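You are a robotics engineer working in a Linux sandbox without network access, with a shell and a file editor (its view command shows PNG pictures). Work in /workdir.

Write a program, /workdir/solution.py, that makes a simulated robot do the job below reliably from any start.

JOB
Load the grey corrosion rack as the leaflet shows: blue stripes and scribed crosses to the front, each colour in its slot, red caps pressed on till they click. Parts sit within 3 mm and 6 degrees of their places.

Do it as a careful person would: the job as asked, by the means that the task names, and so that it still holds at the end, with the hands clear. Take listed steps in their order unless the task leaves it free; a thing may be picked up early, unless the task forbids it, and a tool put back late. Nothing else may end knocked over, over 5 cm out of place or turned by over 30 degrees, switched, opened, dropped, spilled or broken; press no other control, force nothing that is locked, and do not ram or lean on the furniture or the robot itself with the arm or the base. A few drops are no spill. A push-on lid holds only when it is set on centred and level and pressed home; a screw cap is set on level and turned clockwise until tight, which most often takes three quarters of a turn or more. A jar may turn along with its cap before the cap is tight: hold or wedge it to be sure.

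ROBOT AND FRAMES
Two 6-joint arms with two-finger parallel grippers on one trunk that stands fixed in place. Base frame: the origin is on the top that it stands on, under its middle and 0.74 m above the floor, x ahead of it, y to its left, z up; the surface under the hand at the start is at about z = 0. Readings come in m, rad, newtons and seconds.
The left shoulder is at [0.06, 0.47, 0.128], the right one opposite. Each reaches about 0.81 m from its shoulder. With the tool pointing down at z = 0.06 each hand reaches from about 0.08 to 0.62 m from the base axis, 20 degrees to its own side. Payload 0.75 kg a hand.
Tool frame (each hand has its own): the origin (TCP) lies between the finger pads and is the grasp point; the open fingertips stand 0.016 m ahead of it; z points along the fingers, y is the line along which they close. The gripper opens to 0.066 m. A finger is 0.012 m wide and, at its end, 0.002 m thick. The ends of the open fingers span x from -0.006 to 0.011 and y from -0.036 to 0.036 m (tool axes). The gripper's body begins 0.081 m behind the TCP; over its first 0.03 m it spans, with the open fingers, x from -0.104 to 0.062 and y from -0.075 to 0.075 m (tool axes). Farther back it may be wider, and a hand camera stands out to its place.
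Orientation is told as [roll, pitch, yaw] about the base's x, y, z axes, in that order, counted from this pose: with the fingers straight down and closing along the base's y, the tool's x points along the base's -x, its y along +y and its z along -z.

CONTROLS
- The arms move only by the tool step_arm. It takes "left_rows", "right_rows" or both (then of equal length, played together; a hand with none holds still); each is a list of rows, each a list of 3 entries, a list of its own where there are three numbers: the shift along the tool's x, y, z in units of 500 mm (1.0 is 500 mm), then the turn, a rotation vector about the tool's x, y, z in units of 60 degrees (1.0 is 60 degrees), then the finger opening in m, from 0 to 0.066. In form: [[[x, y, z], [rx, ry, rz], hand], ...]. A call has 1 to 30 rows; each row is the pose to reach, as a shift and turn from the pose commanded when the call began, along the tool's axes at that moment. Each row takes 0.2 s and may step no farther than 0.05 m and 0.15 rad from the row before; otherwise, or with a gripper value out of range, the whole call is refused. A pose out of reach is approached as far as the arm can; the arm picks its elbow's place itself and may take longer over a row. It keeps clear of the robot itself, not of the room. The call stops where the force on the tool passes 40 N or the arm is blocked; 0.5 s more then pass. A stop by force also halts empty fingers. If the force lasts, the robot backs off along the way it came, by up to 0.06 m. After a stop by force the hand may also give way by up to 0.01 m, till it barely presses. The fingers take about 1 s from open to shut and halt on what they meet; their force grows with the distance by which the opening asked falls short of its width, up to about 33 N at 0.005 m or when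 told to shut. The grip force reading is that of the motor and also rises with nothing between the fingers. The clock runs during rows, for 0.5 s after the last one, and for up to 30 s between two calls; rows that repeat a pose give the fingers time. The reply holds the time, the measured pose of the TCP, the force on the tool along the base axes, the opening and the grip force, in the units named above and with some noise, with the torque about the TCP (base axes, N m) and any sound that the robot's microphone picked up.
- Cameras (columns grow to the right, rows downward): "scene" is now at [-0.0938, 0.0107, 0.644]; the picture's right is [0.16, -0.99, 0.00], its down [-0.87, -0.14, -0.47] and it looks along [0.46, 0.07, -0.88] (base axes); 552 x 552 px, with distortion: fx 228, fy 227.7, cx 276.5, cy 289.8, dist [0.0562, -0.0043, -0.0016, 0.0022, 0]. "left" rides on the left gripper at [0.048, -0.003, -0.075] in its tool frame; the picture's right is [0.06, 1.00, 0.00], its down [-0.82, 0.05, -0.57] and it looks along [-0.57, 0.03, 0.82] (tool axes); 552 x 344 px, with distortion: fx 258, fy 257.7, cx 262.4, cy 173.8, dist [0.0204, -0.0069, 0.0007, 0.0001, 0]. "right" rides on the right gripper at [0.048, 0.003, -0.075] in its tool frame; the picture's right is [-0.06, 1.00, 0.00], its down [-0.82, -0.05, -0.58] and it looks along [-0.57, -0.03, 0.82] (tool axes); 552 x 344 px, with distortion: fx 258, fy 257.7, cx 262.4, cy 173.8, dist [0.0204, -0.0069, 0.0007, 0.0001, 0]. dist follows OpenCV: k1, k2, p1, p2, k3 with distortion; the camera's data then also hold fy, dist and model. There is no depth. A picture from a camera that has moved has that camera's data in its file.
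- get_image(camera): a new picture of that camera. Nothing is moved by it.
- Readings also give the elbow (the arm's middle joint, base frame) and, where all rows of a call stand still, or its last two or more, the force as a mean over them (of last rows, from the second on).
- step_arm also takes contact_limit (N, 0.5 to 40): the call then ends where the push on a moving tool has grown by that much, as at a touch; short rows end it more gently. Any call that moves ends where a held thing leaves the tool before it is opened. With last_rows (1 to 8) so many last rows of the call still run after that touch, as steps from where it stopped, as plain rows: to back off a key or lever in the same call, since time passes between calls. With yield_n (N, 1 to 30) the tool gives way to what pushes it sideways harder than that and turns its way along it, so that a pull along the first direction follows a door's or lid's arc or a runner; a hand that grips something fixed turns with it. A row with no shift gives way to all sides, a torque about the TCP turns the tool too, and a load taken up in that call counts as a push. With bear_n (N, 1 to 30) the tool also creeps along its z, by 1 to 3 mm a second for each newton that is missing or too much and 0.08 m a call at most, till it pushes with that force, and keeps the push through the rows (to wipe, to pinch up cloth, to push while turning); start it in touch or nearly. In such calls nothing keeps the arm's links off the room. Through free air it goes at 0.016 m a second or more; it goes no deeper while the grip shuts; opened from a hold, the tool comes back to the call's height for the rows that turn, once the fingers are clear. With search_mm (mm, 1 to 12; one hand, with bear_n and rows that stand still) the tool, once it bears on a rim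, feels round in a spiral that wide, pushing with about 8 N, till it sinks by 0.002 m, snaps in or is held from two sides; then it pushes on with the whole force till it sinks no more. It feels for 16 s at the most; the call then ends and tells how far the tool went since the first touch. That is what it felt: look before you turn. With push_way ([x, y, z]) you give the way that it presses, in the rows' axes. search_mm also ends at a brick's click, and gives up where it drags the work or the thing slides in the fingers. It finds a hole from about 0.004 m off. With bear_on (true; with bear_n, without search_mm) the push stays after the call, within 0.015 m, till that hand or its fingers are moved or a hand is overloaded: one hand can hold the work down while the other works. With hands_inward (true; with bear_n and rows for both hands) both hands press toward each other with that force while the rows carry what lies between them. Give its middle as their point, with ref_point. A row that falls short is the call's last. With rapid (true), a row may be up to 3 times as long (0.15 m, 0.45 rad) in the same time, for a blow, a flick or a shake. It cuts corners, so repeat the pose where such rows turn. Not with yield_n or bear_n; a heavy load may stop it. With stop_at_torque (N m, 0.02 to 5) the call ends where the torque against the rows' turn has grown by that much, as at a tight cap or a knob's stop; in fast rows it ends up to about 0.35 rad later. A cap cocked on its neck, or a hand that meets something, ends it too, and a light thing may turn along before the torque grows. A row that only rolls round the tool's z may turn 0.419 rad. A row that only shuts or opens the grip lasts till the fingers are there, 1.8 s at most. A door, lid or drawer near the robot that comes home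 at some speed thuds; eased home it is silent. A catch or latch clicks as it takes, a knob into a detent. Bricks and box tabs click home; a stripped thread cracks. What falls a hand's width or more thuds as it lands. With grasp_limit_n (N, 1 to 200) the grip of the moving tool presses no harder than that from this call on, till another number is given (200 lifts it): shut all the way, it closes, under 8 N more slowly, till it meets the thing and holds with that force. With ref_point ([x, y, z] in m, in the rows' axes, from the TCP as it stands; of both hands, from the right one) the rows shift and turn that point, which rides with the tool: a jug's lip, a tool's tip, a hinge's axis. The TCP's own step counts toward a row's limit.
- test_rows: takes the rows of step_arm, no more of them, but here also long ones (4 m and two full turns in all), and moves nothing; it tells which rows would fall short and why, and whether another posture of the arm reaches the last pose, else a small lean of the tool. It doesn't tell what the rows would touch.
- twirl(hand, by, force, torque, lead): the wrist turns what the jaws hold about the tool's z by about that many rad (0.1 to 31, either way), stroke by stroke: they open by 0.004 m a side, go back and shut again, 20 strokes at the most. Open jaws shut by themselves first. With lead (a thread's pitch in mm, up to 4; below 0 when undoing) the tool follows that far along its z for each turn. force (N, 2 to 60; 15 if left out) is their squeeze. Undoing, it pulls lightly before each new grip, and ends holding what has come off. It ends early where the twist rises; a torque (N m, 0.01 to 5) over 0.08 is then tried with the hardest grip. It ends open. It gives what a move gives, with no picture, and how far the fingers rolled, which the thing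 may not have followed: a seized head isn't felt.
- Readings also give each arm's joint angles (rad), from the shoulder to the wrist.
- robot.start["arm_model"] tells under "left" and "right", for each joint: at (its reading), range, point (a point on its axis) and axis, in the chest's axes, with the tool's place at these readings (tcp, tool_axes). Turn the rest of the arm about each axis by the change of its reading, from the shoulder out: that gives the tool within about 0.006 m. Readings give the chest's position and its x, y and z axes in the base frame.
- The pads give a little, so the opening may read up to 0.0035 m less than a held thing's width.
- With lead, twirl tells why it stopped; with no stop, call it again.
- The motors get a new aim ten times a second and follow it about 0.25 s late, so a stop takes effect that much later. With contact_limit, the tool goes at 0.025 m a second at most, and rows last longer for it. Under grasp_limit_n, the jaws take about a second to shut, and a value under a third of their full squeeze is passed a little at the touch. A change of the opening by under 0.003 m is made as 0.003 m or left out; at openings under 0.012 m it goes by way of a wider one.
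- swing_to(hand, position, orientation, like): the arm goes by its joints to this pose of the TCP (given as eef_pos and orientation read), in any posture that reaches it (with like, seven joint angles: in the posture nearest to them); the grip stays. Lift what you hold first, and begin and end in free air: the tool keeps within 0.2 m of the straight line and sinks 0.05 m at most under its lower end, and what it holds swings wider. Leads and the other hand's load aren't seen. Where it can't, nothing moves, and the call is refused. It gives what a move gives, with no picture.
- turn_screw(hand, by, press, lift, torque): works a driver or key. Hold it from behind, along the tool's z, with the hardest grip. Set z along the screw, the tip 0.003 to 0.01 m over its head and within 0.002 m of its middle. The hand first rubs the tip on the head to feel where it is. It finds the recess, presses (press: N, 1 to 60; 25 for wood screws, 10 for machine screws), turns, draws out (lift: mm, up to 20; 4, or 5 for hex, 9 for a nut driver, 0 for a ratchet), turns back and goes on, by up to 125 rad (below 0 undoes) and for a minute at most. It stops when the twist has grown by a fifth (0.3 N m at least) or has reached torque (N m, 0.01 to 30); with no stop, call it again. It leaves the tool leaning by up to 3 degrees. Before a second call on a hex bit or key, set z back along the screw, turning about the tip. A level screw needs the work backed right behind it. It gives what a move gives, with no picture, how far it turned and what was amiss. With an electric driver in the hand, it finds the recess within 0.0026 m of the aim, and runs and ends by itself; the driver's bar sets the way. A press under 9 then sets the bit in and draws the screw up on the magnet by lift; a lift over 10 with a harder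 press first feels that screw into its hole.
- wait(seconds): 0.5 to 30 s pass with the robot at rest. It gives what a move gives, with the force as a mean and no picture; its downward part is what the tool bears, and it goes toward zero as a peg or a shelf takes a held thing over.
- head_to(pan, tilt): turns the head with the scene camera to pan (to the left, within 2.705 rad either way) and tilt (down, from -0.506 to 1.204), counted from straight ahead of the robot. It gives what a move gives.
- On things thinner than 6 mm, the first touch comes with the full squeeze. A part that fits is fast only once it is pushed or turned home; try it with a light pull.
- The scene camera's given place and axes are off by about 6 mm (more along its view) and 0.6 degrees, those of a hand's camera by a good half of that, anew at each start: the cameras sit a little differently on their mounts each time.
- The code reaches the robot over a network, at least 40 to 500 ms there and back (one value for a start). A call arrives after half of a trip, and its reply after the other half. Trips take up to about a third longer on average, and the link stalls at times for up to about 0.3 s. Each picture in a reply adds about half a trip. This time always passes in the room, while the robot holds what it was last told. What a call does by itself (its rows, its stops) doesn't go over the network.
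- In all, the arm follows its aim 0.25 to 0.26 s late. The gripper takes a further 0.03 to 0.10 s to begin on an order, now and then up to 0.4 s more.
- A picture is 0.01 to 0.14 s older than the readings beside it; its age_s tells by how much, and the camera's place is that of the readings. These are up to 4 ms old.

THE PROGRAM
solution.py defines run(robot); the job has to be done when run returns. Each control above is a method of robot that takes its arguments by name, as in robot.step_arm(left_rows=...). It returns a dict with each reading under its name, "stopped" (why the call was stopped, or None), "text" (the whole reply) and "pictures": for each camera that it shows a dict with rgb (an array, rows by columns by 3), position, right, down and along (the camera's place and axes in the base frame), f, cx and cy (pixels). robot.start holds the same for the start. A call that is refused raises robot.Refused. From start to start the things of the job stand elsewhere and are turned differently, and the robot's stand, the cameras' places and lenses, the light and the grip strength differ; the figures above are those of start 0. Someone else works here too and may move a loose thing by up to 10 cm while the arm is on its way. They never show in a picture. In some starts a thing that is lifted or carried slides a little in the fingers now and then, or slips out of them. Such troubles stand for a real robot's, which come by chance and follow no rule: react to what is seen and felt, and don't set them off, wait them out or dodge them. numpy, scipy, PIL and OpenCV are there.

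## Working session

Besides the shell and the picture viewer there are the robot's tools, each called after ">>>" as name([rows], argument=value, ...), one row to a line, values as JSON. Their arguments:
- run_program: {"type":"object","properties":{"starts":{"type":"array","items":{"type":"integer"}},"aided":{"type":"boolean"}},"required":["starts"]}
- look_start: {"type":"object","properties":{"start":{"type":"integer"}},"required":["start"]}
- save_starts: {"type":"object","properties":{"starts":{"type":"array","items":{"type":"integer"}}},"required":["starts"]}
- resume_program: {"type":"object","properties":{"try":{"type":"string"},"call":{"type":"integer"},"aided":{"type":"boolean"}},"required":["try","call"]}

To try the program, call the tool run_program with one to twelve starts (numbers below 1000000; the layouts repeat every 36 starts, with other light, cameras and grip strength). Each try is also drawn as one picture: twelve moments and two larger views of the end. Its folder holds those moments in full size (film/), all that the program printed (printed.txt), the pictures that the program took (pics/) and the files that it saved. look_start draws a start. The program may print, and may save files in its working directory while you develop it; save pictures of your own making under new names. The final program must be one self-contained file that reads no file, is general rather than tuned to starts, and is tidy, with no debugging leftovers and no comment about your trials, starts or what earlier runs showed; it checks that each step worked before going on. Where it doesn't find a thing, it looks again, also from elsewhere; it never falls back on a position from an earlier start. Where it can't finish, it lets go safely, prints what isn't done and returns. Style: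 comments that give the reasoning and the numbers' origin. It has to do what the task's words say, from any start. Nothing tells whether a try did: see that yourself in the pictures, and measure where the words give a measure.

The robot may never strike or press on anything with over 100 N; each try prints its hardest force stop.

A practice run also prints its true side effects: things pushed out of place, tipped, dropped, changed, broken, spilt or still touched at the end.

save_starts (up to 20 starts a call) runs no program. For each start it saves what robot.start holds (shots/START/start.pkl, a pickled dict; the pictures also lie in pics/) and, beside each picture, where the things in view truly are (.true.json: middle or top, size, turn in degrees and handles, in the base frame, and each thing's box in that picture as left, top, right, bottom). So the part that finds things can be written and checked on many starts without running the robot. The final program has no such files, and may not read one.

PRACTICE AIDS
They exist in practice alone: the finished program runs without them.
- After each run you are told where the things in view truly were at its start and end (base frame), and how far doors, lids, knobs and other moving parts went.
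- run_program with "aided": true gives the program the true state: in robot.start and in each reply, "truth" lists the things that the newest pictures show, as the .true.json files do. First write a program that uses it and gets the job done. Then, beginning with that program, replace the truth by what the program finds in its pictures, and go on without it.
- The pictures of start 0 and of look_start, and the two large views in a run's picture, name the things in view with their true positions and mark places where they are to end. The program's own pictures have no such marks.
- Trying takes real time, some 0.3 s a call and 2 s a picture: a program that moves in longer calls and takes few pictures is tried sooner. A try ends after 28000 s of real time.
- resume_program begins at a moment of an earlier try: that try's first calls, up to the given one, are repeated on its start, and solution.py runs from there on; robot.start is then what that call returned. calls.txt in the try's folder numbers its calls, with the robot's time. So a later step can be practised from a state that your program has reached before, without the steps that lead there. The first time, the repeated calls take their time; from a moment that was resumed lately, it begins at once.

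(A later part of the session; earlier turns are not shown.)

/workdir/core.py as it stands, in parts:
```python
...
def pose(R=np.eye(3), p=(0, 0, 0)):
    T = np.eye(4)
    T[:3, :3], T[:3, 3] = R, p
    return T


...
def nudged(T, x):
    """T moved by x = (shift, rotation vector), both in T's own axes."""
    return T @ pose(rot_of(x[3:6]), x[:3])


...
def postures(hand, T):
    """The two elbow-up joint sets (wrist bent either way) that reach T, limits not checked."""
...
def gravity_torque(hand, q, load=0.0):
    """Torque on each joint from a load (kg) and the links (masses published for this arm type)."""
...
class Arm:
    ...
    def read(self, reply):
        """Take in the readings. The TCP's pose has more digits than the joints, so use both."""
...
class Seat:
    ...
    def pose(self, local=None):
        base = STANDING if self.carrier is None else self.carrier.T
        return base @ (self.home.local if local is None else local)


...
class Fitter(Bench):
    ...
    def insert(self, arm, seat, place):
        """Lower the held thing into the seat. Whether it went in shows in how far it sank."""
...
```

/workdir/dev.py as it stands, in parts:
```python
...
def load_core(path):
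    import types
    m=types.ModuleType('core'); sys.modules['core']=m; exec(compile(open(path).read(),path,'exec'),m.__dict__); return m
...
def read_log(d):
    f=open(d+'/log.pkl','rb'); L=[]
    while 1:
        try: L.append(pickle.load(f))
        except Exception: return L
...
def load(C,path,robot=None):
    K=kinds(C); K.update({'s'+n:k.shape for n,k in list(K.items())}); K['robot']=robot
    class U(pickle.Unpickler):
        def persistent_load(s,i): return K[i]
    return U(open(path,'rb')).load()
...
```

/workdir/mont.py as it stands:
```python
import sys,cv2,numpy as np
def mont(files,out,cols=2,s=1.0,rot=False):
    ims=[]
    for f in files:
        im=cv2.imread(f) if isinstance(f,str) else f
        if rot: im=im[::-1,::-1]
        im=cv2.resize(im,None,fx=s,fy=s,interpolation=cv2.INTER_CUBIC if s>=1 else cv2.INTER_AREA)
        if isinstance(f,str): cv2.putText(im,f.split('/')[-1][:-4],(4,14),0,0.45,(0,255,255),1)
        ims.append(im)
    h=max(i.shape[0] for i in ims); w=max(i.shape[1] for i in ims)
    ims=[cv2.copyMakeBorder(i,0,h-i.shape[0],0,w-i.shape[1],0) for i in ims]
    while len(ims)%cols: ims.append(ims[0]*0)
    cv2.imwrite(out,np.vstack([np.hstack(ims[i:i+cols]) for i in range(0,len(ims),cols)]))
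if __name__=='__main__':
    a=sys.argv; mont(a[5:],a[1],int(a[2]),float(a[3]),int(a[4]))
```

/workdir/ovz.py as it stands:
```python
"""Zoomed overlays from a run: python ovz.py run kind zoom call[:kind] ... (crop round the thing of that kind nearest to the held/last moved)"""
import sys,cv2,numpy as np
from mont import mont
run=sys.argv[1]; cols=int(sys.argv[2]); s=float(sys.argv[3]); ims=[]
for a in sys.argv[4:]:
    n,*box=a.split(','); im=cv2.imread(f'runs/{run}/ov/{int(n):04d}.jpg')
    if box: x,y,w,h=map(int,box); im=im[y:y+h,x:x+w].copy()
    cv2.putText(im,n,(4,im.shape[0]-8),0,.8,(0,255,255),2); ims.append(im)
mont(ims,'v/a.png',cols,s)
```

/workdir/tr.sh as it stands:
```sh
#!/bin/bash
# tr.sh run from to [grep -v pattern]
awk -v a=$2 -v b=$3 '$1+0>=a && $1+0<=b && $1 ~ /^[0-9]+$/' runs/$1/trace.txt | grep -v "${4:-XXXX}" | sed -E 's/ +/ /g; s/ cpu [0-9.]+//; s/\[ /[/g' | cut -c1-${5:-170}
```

View /workdir/v/a.png

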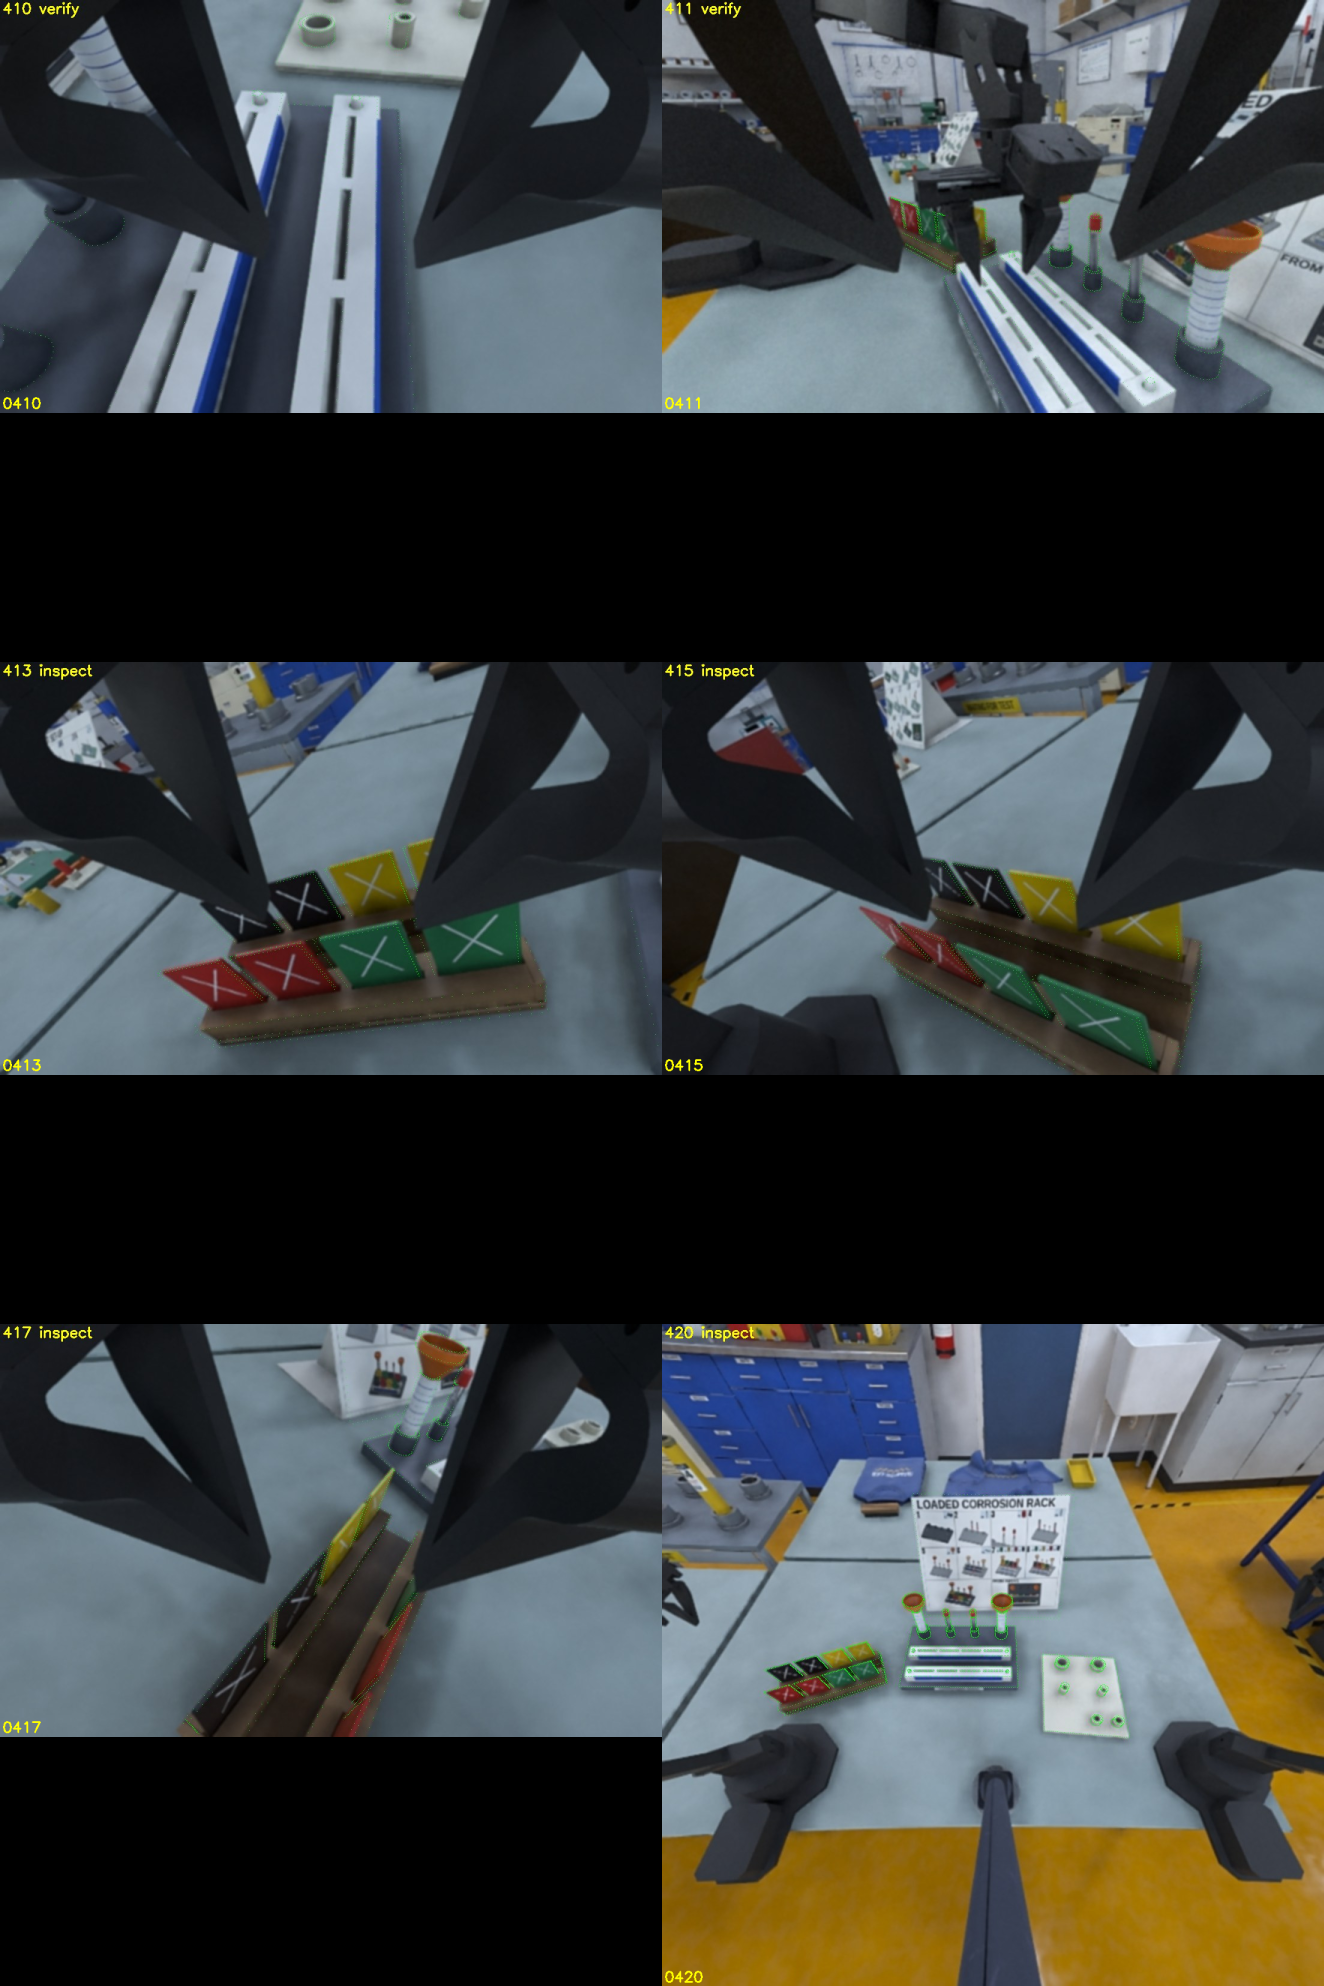

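```bash
cd /workdir && for s in 1 2; do grep -n -B6 -A22 "REFUSED" runs/017_start$s/trace.txt | grep -v "^[0-9]*-    [a-z^ ]" | cut -c1-190 | sed -E 's/ +/ /g' | head -24; done; for s in 2 3; do grep -B8 -A12 "funnel is not where" runs/017_start$s/trace.txt | sed -E 's/ +/ /g' | cut -c1-150| head -24; done
```

```text
1049- 719 1138 measure_held -> 0.50 cpu 1.1
1050- 719 1138 PRINT panel: the green panel has slid in the fingers
1051- 719 1138 RECOVER
1052- 720 1140 fingers 0 -> 1.1
1053- 720 1140 choose cpu 11.3 
1054- 720 1140 MOVE right green panel [344. 40. 45.] -> [286. 29. 28.] cost 2.0 (g2.0 pick 0.0 put 0.0) slant 21 cam low open 16 depth 15 q 0 [ 1. 0.6 1.2 0.3 1.2 -0.7]
1055: 721 1140 REFUSED step_arm row 1 steps farther than a row can; nothing moved
1056- 721 1140 Traceback (most recent call last):
1057- File "/workdir/dev.py", line 131, in main
1060- File "solution.py", line 3, in script
1063- File "/workdir/core.py", line 2149, in run
1065- ~~~~~~~~^^
1066- File "/workdir/core.py", line 2140, in load
1068- ~~~~~~~~~~~~^^^^^^^^^^^^^^^^^^^^^^^^^^^^^^^^^^^^^^^^^^^^^^^^^^^^^^^^^^^^^^^^^^^^
1069- File "/workdir/dev.py", line 79, in g
1072- File "/workdir/core.py", line 2103, in advance
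1074- ~~~~~~~~~~~~~~^^^^^^
1075- File "/workdir/dev.py", line 79, in g
1763-1049 1873 line [ 0.1 -0.7 -4.4] 8mrad gap 1.1 
1764-1049 1873 PRINT panel: the green panel does not go into its seat
1765-1049 1873 RECOVER
1766-1050 1874 fingers 0 -> 1.1
1767-1050 1874 choose cpu 0.0 
1768-1050 1874 MOVE right green panel [187. 218. 35.] -> [186. 219. 14.] cost 7.2 (g6.0 pick 0.0 put 1.2) slant 54 cam low open 28 depth 17 q 0 [ 1.3 0.8 1.2 0.4 0.3 -0.4]
1769:1051 1874 REFUSED step_arm row 5 steps farther than a row can; nothing moved
1770-1051 1874 Traceback (most recent call last):
1771- File "/workdir/dev.py", line 131, in main
1774- File "solution.py", line 3, in script
1777- File "/workdir/core.py", line 2149, in run
1779- ~~~~~~~~^^
1780- File "/workdir/core.py", line 2140, in load
1782- ~~~~~~~~~~~~^^^^^^^^^^^^^^^^^^^^^^^^^^^^^^^^^^^^^^^^^^^^^^^^^^^^^^^^^^^^^^^^^^^^
1783- File "/workdir/dev.py", line 79, in g
1786- File "/workdir/core.py", line 2103, in advance
1788- ~~~~~~~~~~~~~~^^^^^^
1789- File "/workdir/dev.py", line 79, in g
 225 426 verify tube -> None cpu 0.0
 227 430 fit funnel 1v 0.07 [ 0.5 4.1 -0. 0. 0. 4.1]
 227 430 fit funnel 1v 0.07 [ 0.5 4.1 -0. 0. 0. 4.1]
 229 434 fit funnel 1v 0.11 [-0.9 1. -0. 0. 0. 3.4]
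 229 434 fit funnel 1v 0.11 [-0.9 1. -0. 0. 0. 3.4]
 231 439 fit funnel 1v 0.21 [1.4 1. 0. 0. 0. 2.5]
 231 439 fit funnel 1v 0.21 [1.4 1. 0. 0. 0. 2.5]
 231 439 inspect funnel -> False cpu 0.6
 231 439 choose cpu 0.8 the funnel is not where it was
 231 439 PRINT funnel: the funnel is not where it was
 231 439 RECOVER
 234 450 fit rack 1v 0.82 [ 1.1 1. -0. -0. 0. -0.1]
 234 450 fit tray 1v 0.72 [-1.2 -0.7 0. -0.1 -0. -0.2]
 234 450 fit stand 1v 0.81 [-0.1 -0.1 -0.1 -0. -0. 0. ]
 234 450 fit bar 1v 0.98 [-0. -0. -0. -0. -0. 0.]
 234 450 fit bar 1v 0.98 [ 0.9 0.2 0. 0. -0. 0.3]
 234 450 fit funnel 1v 0.88 [ 0.4 0.7 -0. -0. -0. 1.7]
 234 450 fit funnel 1v 0.85 [ 0.4 0.4 -0. 0. 0. 1.1]
 234 450 fit funnel 1v 0.88 [ 0.4 0.7 -0. -0. -0. 1.7]
 236 454 fit funnel 1v 0.06 [-0.3 -0.6 -0. -0. -0. -0.9]
 236 454 fit funnel 1v 0.06 [-0.3 -0.6 -0. -0. -0. -0.9]
 238 457 fit funnel 1v 0.11 [ 1.2 1.4 -0. 0. 0. -0.8]
--
 250 476 relocate -> None cpu 4.0
 211 380 inspect funnel -> True cpu 0.2
 213 384 fit funnel 1v 0.16 [ 0.5 -1.6 -0. 0. 0. 0.3]
 213 384 fit funnel 1v 0.16 [ 0.5 -1.6 -0. 0. 0. 0.3]
 215 386 fit funnel 1v 0.06 [-2.1 0.5 0. -0. -0. -3.7]
 215 386 fit funnel 1v 0.06 [-2.1 0.5 0. -0. -0. -3.7]
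 217 390 fit funnel 1v 0.06 [ 0.2 -0. -0. -0. -0. 2.2]
 217 390 fit funnel 1v 0.06 [ 0.2 -0. -0. -0. -0. 2.2]
 217 390 inspect funnel -> False cpu 0.7
 217 390 choose cpu 1.1 the funnel is not where it was
 217 390 PRINT funnel: the funnel is not where it was
 217 390 RECOVER
 220 400 fit rack 1v 0.87 [ 1.2 0.4 0. 0. 0. -0.2]
 220 400 fit tray 1v 0.72 [-0.6 -0.9 -0. -0. 0. -0.3]
 220 400 fit stand 1v 0.86 [ 0.2 0.1 -0.1 0. -0. -0.2]
 220 400 fit bar 1v 0.98 [-0.1 -0. 0. 0. -0. -0. ]
 220 400 fit bar 1v 0.94 [ 0.3 -0. 0. 0. -0. 0.3]
 220 400 fit funnel 1v 0.85 [-0.8 -0.8 -0. 0. 0. -0. ]
 220 400 fit funnel 1v 0.86 [ 1.3 0.7 -0. -0. -0. 2.6]
 220 400 fit funnel 1v 0.86 [ 1.3 0.7 -0. -0. -0. 2.6]
 222 403 fit funnel 1v 0.20 [ 0.5 -1. -0. 0. 0. 1.3]
 222 403 fit funnel 1v 0.20 [ 0.5 -1. -0. 0. 0. 1.3]
 224 406 fit funnel 1v 0.20 [-2.9 3.2 -0. 0. 0. -1.3]
```

```bash
cd /workdir && ./tr.sh 017_start2 240 252 ; python ovz.py 017_start2 2 0.5 227 229 231 250
```

```text
 240 461 fit funnel 1v 0.20 [-0.3 -0.2 0. 0. 0. 1.9]
 240 461 fit funnel 1v 0.20 [-0.3 -0.2 0. 0. 0. 1.9]
 240 461 inspect funnel -> False
 240 461 recognise funnel 1.61 [669.4 -354.5 3.7] [-0.9 0.3 0.3]
 242 464 recognise funnel 0.34 [632.6 -350.9 3.7] [-0.6 0.7 0.3]
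 242 464 recognise funnel 0.34 [632.6 -350.9 3.7] [-0.6 0.7 0.3]
 244 467 recognise funnel 0.30 [626. -363.8 3.8] [-0.6 0.7 0.3]
 244 467 recognise funnel 0.30 [626. -363.8 3.8] [-0.6 0.7 0.3]
 246 472 recognise funnel 0.49 [650. -325.1 3.8] [-0.9 0.2 0.3]
 246 472 recognise funnel 0.49 [650. -325.1 3.8] [-0.9 0.2 0.3]
 246 472 inspect funnel -> False
 246 472 try_guesses funnel -> False
 248 474 recognise funnel 1.58 [567.9 -309.3 0. ] [-0. -0. 1.]
 250 476 recognise funnel 1.66 [567.5 -309.5 0.1] [-0. -0. 1.]
 250 476 fit funnel 1v 0.74 [-0. -0. 0.1 0. -0. -0. ]
 250 476 inspect funnel -> True
 250 476 try_guesses funnel -> True
 250 476 track_down funnel -> True
 250 476 relocate -> None
 252 480 fit funnel 1v 0.05 [0.2 1.7 -0. -0. -0. 2.3]
 252 480 fit funnel 1v 0.05 [0.2 1.7 -0. -0. -0. 2.3]
```

View /workdir/v/a.png

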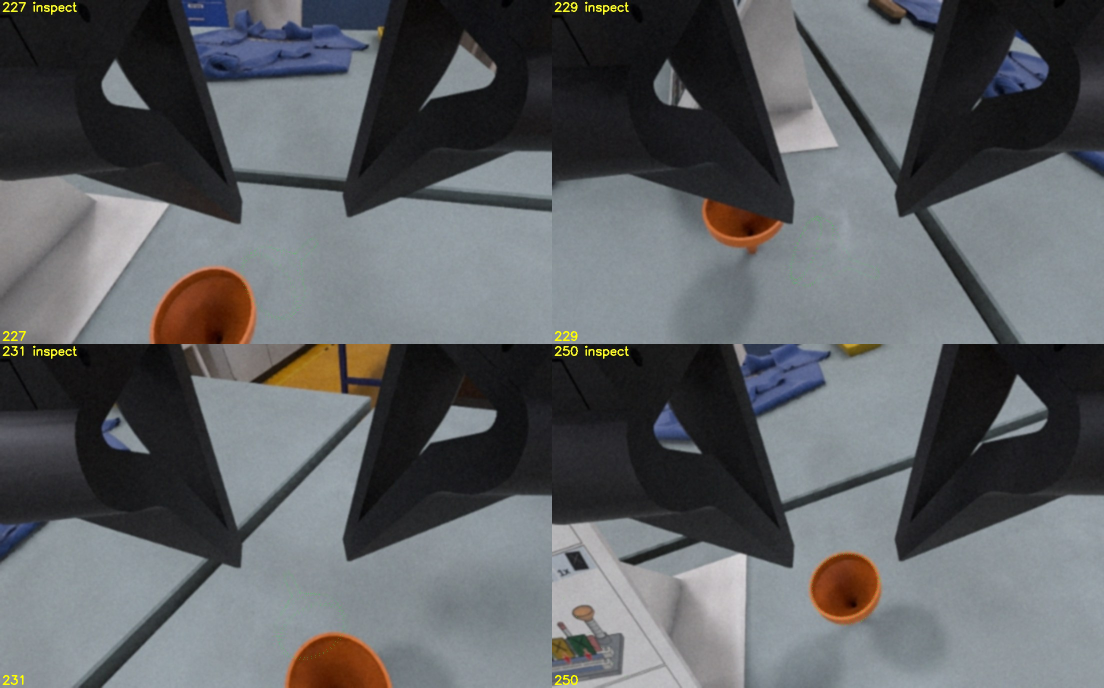

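```bash
cd /workdir && python - <<'E'
import json,glob
for k in range(36):
    f=glob.glob(f'shots/{k}/**/*scene*.true.json',recursive=True)[0]; d=json.load(open(f))
    L=d if isinstance(d,list) else d.get('things',d)
    if k==0: print(str(L)[:500])
    s=[]
    for t in L:
        n=t.get('name','')
        if 'funnel' in n or 'cap' in n:
            c=t.get('middle') or t.get('top'); s.append(f"{n[:1]}({c[0]*1e3:.0f},{c[1]*1e3:.0f},{c[2]*1e3:.0f})")
    print(k,*s)
E
```

```text
[{'name': 'slotted bar', 'centre': [0.429, 0.463, 0.011], 'size': [0.276, 0.032, 0.022], 'yaw': -95.0, 'tilt': 0, 'foot_top_z': [0.0, 0.022], 'box': [136, 211, 215, 238]}, {'name': 'slotted bar', 'centre': [0.513, 0.424, 0.011], 'size': [0.276, 0.032, 0.022], 'yaw': -92.0, 'tilt': 0, 'foot_top_z': [0.0, 0.022], 'box': [155, 198, 231, 219]}, {'name': 'scribed panel', 'centre': [0.277, 0.519, 0.051], 'size': [0.05, 0.002, 0.075], 'yaw': -68.0, 'tilt': 0, 'foot_top_z': [0.013, 0.088], 'box': [121, Traceback (most recent call last):
  File "<stdin>", line 10, in <module>
TypeError: 'NoneType' object is not subscriptable
```

```bash
cd /workdir && python - <<'E'
import json,glob
for k in range(36):
    f=glob.glob(f'shots/{k}/**/*scene*.true.json',recursive=True)[0]; L=json.load(open(f))
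    s=[]
    for t in L:
        n=t.get('name','')
        if 'funnel' in n or 'cap' in n:
            c=t['centre']; s.append(f"{'f' if 'funnel' in n else 'c'}{c[0]*1e2:.0f},{c[1]*1e2:.0f},{c[2]*1e3:.0f}/{t['tilt']:.0f}")
    print(k,*s,end=' | ')
E
```

```text
Traceback (most recent call last):
  File "<stdin>", line 6, in <module>
AttributeError: 'str' object has no attribute 'get'
```

```bash
cd /workdir && python - <<'E'
import json,glob
for k in range(36):
    f=glob.glob(f'shots/{k}/**/*scene*.true.json',recursive=True)[0]; L=json.load(open(f))
    s=[]
    for t in L:
        if not isinstance(t,dict): continue
        n=t.get('name','')
        if 'funnel' in n or 'cap' in n:
            c=t['centre']; s.append(f"{'f' if 'funnel' in n else 'c'}{c[0]*1e2:.0f},{c[1]*1e2:.0f}"+(f"/{t['tilt']:.0f}" if t.get('tilt') else ''))
    print(k,*s,end=' | ')
E
```

```text
0 | 1 | 2 | 3 | 4 | 5 | 6 | 7 | 8 | 9 | 10 | 11 | 12 | 13 | 14 | 15 | 16 | 17 | 18 | 19 | 20 | 21 | 22 | 23 | 24 | 25 | 26 | 27 | 28 | 29 | 30 | 31 | 32 | 33 | 34 | 35 | 
```

```bash
cd /workdir && python - <<'E'
import json,glob
for k in range(36):
    f=glob.glob(f'shots/{k}/**/*scene*.true.json',recursive=True)[0]; L=json.load(open(f))
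    if isinstance(L,dict): L=[v for v in L.values() if isinstance(v,list)][0]
    s=[]
    for t in L:
        n=t.get('name','')
        if 'funnel' in n or 'cap' in n:
            c=t['centre']; s.append(f"{'f' if 'funnel' in n else 'c'}{c[0]*1e2:.0f},{c[1]*1e2:.0f}"+(f"/{t['tilt']:.0f}" if t.get('tilt') else ''))
    if k==0: print({t['name'] for t in L})
    print(k,*s,end=' | ')
E
```

```text
{'fog funnel', 'scribed panel', 'measuring tube', 'rod sample', 'slotted bar'}
0 f22,-16 f48,-32 | 1 f52,-46 f49,-32 | 2 f56,-32 f28,-54 | 3 f20,-38 f26,-58 | 4 f20,-36 f46,-31 | 5 f31,-40 f55,-24 | 6 f35,-50 f15,-24 | 7 f12,-27 f41,-39 | 8 f16,-32 f37,-34 c28,-9/90 | 9 f16,-9 f54,-32 | 10 f12,-28 f55,-24 | 11 f45,-57 f63,-30 | 12 f52,-55 f40,-30 | 13 f62,-40 f52,-52 | 14 f20,-18 f43,-54 | 15 f30,-40 f14,-25 | 16 f37,-42 f14,-5 | 17 f55,-32 f24,-60 | 18 f21,-27 f58,-46 | 19 f19,-5 f22,-50 | 20 f37,-55 f16,-32 | 21 f19,-20 f14,-33 | 22 f62,-36 f41,-55 | 23 f35,-31 f4,-24 | 24 f12,-14 f11,-31 | 25 f18,-5 f15,-30 c30,-32 | 26 f18,-18 f46,-35 | 27 f9,-21 c34,-24/90 | 28 f19,-19 f25,-50 | 29 f5,-27 f39,-49 | 30 f17,7 f50,-17 | 31 f10,-25 f46,-32/70 | 32 f30,-39 f9,-26 | 33 f22,-40 f40,-47 | 34 f54,-38 f30,-52 | 35 f19,-12 f35,-62 | 
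```

```bash
cd /workdir && ./tr.sh 017_start0 423 446 'fit rack' ; echo; ./tr.sh 017_start2 1020 1049 'fit ' | head -32
```

```text
 424 876 fingers 28 -> 27.5
 426 879 fit stand 1v 0.83 [0.5 -0.2 0.2 0.1 -0. -0.1]
 426 879 fit red panel 1v 0.69 [0. 0.3 -0.1 -0.1 -0.6 0.1]
 426 879 look_again red panel -> True
 427 882 line [1.3 0.8 0.3] 2mrad gap 27.5 ~
 428 884 line [0.1 -0.4 -0.5] 7mrad gap 27.5 
 429 886 fingers 0 -> 1.0
 430 888 line [0.2 0.1 -1.2] 4mrad gap 1.0 ~
 433 894 fit bar 2v 0.93 [-0. 0.1 -0.1 0.1 -0. 0. ]
 433 894 fit red panel 2v 0.67 [0.5 0. -0.3 0.2 0.4 -0.1]
 433 894 measure_held -> 0.67
 434 898 line [0.1 -0.1 -3.1] 3mrad gap 1.0 
 435 900 line [0.7 0.9 -1.9] 5mrad gap 1.0 
 436 902 line [0.9 -1.1 0.3] 3mrad gap 1.0 
 437 904 line [0.5 -0.6 0.1] 1mrad gap 1.0 
 438 906 line [0.2 -1.2 2.3] 5mrad gap 1.0 
 440 906 fit bar 2v 0.82 [0.2 -0.3 -0. 0. -0. 0.1]
 440 906 fit red panel 2v 0.67 [-0.2 0.4 -0.8 0.9 -0.4 -0. ]
 440 906 measure_held -> 0.67
 442 911 fingers 28 -> 28.0
 443 914 line [0.9 0.4 -1.9] 5mrad gap 28.0 ~
 445 914 fit red panel 2v 0.37 [1.8 -0.5 2.5 -0.1 -0.7 -0.3]
 445 914 verify red panel -> the red panel is not home in its seat
 445 914 PRINT panel: the red panel is not home in its seat
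 445 914 RECOVER
 445 914 choose 
 445 914 MOVE left red panel [347. 5. 29.] -> [345. 5. 27.] cost 3.8 (g2.5 pick 1.0 put 0.4) slant 40 cam low open 28 depth 15 q [-0.8 0.5 1.5 -0.8 0.9 1.2] [-0.8 0.5 1.5

1020 1825 line [-0.6 -0.2 -4.1] 4mrad gap 1.1 
1021 1826 line [-0.5 0.3 -3.4] 5mrad gap 1.1 
1022 1828 line [-0.5 0.3 -3. ] 1mrad gap 1.1 
1023 1830 line [0.1 0. -2.8] 3mrad gap 1.1 
1024 1831 line [-0.6 0.4 -1.9] 1mrad gap 1.1 
1025 1834 line [-0.2 3.6 9.3] 21mrad gap 1.1 
1026 1836 line [0. -0.9 -5. ] 9mrad gap 1.1 
1028 1836 measure_held -> 0.77
1029 1839 line [2.3 0.1 -3.5] 6mrad gap 1.1 
1030 1841 line [2.2 -0.4 -1.7] 5mrad gap 1.1 
1031 1842 line [2.2 -0.5 0. ] 5mrad gap 1.1 
1032 1844 line [2.2 -0.3 -0.1] 3mrad gap 1.1 
1033 1846 line [2.4 -0.3 -0.2] 5mrad gap 1.1 
1034 1848 line [2.7 3.1 8.7] 19mrad gap 1.1 
1035 1850 line [-0.3 -0.9 -4.8] 9mrad gap 1.1 
1037 1850 measure_held -> 0.79
1038 1854 line [0.2 1.2 -0.2] 5mrad gap 1.1 
1039 1855 line [1. 0. -1.] 6mrad gap 1.1 
1040 1857 line [1.1 -0.4 -0.3] 7mrad gap 1.1 
1041 1859 line [1. -0.2 0.3] 5mrad gap 1.1 
1042 1862 line [1.4 2.6 7.8] 15mrad gap 1.1 
1043 1864 line [-0. -0.9 -4.1] 6mrad gap 1.1 
1045 1864 measure_held -> 0.79
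1046 1867 line [0.7 -0.4 -3. ] 7mrad gap 1.1 
1047 1868 line [0.1 -0.8 -1.7] 7mrad gap 1.1 
1048 1871 line [0.8 1.8 7.7] 16mrad gap 1.1 
1049 1873 line [0.1 -0.7 -4.4] 8mrad gap 1.1 
1049 1873 PRINT panel: the green panel does not go into its seat
1049 1873 RECOVER
```

```bash
cd /workdir && cat > jl.py <<'E'
"""joint lag data from run logs -> v/jl.pkl"""
from dev import *
C=load_core('core.py'); from scipy.spatial.transform import Rotation
def data(d):
    L=read_log(d); R=type('R',(),{'start':L[0][2]})(); A={h:C.Arm(R,h) for h in C.SIDE}; cmd={}; out=[]
    for n,(name,k,r) in enumerate(L[1:],1):
        if isinstance(r,str): continue
        if name=='swing_to':
            cmd[k['hand']]=C.pose(Rotation.from_euler('xyz',k['orientation']).as_matrix()@C.FINGERS_DOWN,k['position']); A[k['hand']].read(r)
        if name=='step_arm':
            h='left' if 'left_rows' in k else 'right'; a=A[h]; q0=a.q; a.read(r); aims=[]; near=q0
            for s,t,o in k[h+'_rows']:
                X=C.nudged(cmd[h],np.r_[np.array(s)*.5,np.array(t)*60*C.DEG]); P=C.postures(h,X); near=min(P,key=lambda q:abs(q-near).sum()); aims.append(near)
            cmd[h]=X; out.append(dict(n=n,h=h,q0=q0,q=a.q,aims=np.array(aims),gap=a.gap,f=np.array(r[h+'_ft_force']),grip=r[h+'_grip_force']))
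    return out
if __name__=='__main__': pickle.dump({d:data('runs/'+d) for d in sys.argv[1:]},open('v/jl.pkl','wb'))
E
python jl.py 017_start0 017_start1 017_start2 017_start3 && python - <<'E'
import sys; sys.path.insert(0,'/workdir')
from dev import *
C=load_core('core.py'); D=pickle.load(open('v/jl.pkl','rb'))
import matplotlib; matplotlib.use('Agg'); import matplotlib.pyplot as plt
fig,ax=plt.subplots(3,4,figsize=(15,9))
for c,(d,L) in enumerate(D.items()):
  for r,j in enumerate((1,2,4)):
    for h,m in (('left','o'),('right','x')):
        X=[]
        for e in L:
            A=e['aims']
            if e['h']==h and len(A)>=4 and np.allclose(A[-2],A[-3],atol=1e-6) and not np.allclose(A[-1],A[-2],atol=1e-6):
                tq=C.gravity_torque(h,e['q']); goal=A[-1]+C.SAG*tq; mv=goal-e['q0']
                if abs(mv[j])>.004 and not 25e-3<e['gap']<33e-3: X.append((tq[j],(e['q']-goal)[j]*1e3,mv[j]))
        X=np.array(X)
        if len(X): ax[r,c].scatter(X[:,0],X[:,1],c=['r' if v>0 else 'b' for v in X[:,2]],s=np.clip(abs(X[:,2])*600,4,40),marker=m,alpha=.6)
    ax[r,c].set_ylim(-12,12); ax[r,c].grid(); ax[r,c].set_title(f'{d} j{j}')
plt.tight_layout(); plt.savefig('v/a.png',dpi=85)
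E
```

```text
Traceback (most recent call last):
  File "<stdin>", line 4, in <module>
ModuleNotFoundError: No module named 'matplotlib'
```

View /workdir/v/a.png

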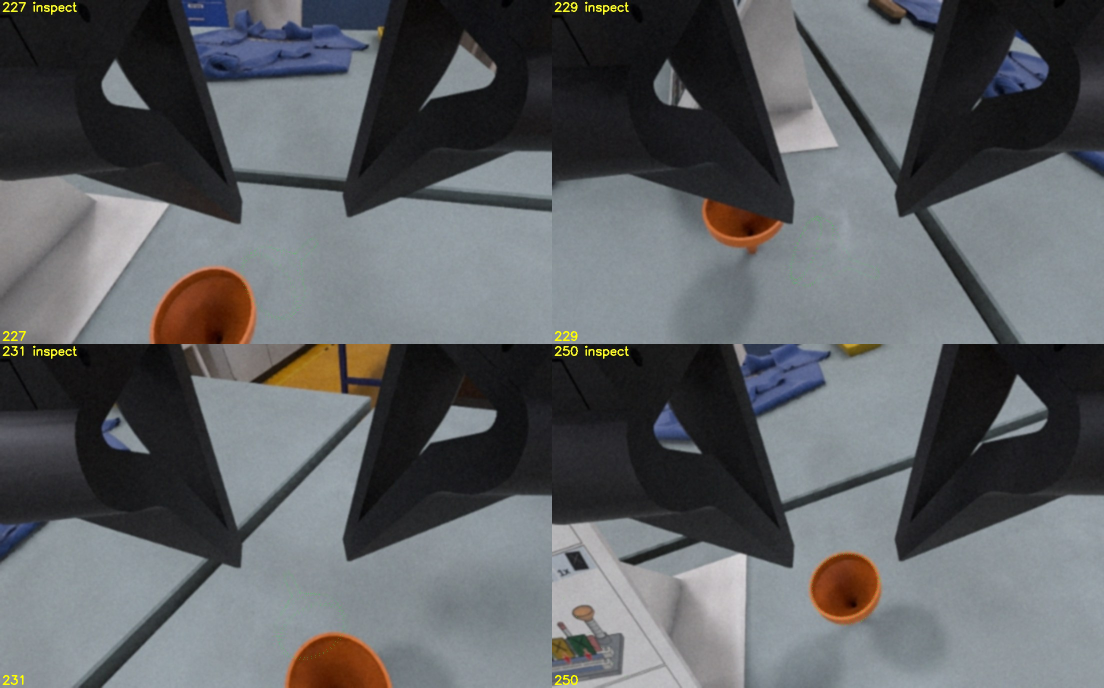

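```bash
cd /workdir && cat > jl2.py <<'E'
from dev import *
C=load_core('core.py'); D=pickle.load(open('v/jl.pkl','rb'))
for j in (1,2,4,0,3,5):
  print('joint',j)
  for d,L in D.items():
    s=''
    for h in ('left','right'):
        X=[]
        for e in L:
            A=e['aims']
            if e['h']==h and len(A)>=4 and np.allclose(A[-2],A[-3],atol=1e-6) and not np.allclose(A[-1],A[-2],atol=1e-6):
                tq=C.gravity_torque(h,e['q']); goal=A[-1]+C.SAG*tq; mv=goal-e['q0']
                if abs(mv[j])>.004 and not 25e-3<e['gap']<33e-3: X.append((tq[j],(e['q']-goal)[j]*1e3,mv[j]))
        X=np.array(X); s+=' | '+h[0]
        for lo,hi in ((-99,6),(6,99)) if j==1 else ((-99,99),):
          for sg in (1,-1):
            for a,b in ((.004,.012),(.012,9)):
                y=X[(X[:,0]>lo)&(X[:,0]<=hi)&(X[:,2]*sg>a)&(X[:,2]*sg<=b),1]
                s+=f' {"+" if sg>0 else "-"}{"s" if a<.01 else "L"}:'+(f'{np.median(y):.1f}~{np.median(abs(y-np.median(y)))*1.5:.1f}' if len(y)>2 else '')
          s+=' /'
    print(s)
E
python jl2.py
```

```text
joint 1
 | l +s: +L:2.2~2.0 -s: -L: / +s:-8.6~5.4 +L:-13.5~3.7 -s:3.7~2.0 -L:2.3~2.3 / | r +s: +L: -s: -L: / +s:2.7~6.2 +L:2.8~5.3 -s:4.5~2.5 -L:6.5~4.1 /
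 | l +s: +L: -s: -L: / +s:-6.2~4.2 +L:-9.3~1.7 -s:3.8~2.8 -L:6.4~1.1 / | r +s: +L: -s: -L: / +s:-1.1~3.6 +L:-0.1~1.5 -s:3.6~2.2 -L:6.4~1.7 /
 | l +s: +L: -s: -L: / +s:-4.2~4.1 +L:-8.8~6.2 -s:4.1~1.4 -L:4.2~1.5 / | r +s: +L:1.7~1.8 -s: -L: / +s:-0.1~3.4 +L:-6.2~10.8 -s:4.0~1.7 -L:4.2~2.0 /
 | l +s: +L: -s: -L: / +s:-6.7~3.8 +L:-13.5~2.6 -s:-7.7~6.2 -L:-8.6~7.4 / | r +s: +L: -s: -L: / +s:0.6~2.2 +L:1.0~3.3 -s:4.1~1.4 -L:12.5~2.1 /
joint 2
 | l +s:-6.0~2.5 +L:-5.2~8.4 -s:-0.7~6.5 -L:-0.4~5.3 / | r +s:-1.9~8.2 +L:-6.2~6.2 -s:4.3~1.5 -L:-1.8~4.6 /
 | l +s:0.8~4.1 +L:-4.1~5.4 -s:3.7~3.9 -L:2.0~5.0 / | r +s:-4.5~3.8 +L:0.3~2.8 -s: -L: /
 | l +s:-1.9~1.9 +L:-2.6~4.9 -s:3.6~3.1 -L:2.5~3.6 / | r +s:-2.2~2.4 +L:-4.8~5.7 -s:1.7~3.1 -L:1.8~5.1 /
 | l +s:-5.8~3.5 +L:-9.5~8.7 -s:-6.6~4.9 -L:-3.4~4.7 / | r +s:-5.0~2.6 +L:-3.2~4.4 -s:-1.4~1.8 -L: /
joint 4
 | l +s:-2.0~3.8 +L:-0.1~2.2 -s:2.7~3.8 -L:0.6~4.0 / | r +s:-0.5~6.5 +L:2.0~6.2 -s:2.4~2.4 -L:1.2~4.4 /
 | l +s:-2.3~2.9 +L:-0.8~3.1 -s:0.8~2.4 -L:1.0~3.8 / | r +s: +L: -s:2.8~1.4 -L:0.2~2.6 /
 | l +s:-0.6~4.7 +L:1.5~2.7 -s:1.3~4.4 -L:0.2~2.4 / | r +s:0.4~3.6 +L:0.1~2.1 -s:-0.6~3.4 -L:0.9~3.5 /
 | l +s:0.5~2.1 +L:-0.0~1.5 -s:-1.0~6.8 -L:-3.3~6.2 / | r +s: +L: -s:2.9~7.1 -L:1.9~3.1 /
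joint 0
 | l +s:-4.6~1.7 +L:-12.1~1.0 -s:5.0~3.3 -L:4.2~0.1 / | r +s: +L: -s: -L: /
 | l +s:-3.9~1.3 +L: -s:1.3~1.9 -L: / | r +s: +L: -s: -L: /
 | l +s:0.1~1.4 +L: -s:2.1~1.8 -L: / | r +s:-5.1~3.5 +L: -s:1.0~0.9 -L: /
 | l +s:0.5~2.1 +L: -s:1.4~0.6 -L:1.3~2.0 / | r +s: +L: -s:-0.2~0.8 -L: /
joint 3
 | l +s:0.7~5.1 +L:1.9~2.6 -s:2.4~2.5 -L:0.9~6.3 / | r +s:-1.5~1.9 +L: -s:1.3~1.0 -L: /
 | l +s:1.7~1.2 +L:8.2~3.7 -s:2.3~4.0 -L:2.2~4.5 / | r +s:-1.2~1.8 +L: -s:2.5~4.4 -L:4.8~2.2 /
 | l +s:2.3~5.8 +L:-0.1~5.5 -s:1.0~4.4 -L:-2.0~5.1 / | r +s:-4.7~7.6 +L:-1.5~7.6 -s:1.6~7.2 -L:-4.2~5.4 /
 | l +s:1.1~1.9 +L:-0.0~2.9 -s:-0.7~5.6 -L:-5.5~7.3 / | r +s:0.5~0.5 +L: -s:4.5~1.8 -L:-0.3~0.8 /
joint 5
 | l +s:0.5~2.9 +L:0.6~5.6 -s:3.0~3.0 -L:3.2~3.4 / | r +s:-1.7~2.9 +L: -s:3.2~5.8 -L: /
 | l +s:-3.6~3.0 +L:-6.2~7.6 -s:0.9~2.5 -L:-0.9~4.5 / | r +s:-1.0~3.6 +L:0.4~4.1 -s:2.3~3.2 -L: /
 | l +s:1.3~4.0 +L:-0.5~6.8 -s:4.2~5.1 -L:1.5~5.7 / | r +s:-3.4~5.7 +L:-2.5~7.9 -s:4.2~4.8 -L:8.4~8.9 /
 | l +s:-6.5~4.3 +L:-5.0~7.5 -s:-0.6~3.5 -L:-7.7~6.8 / | r +s:0.1~3.7 +L:-1.2~2.6 -s:0.2~4.0 -L: /
```

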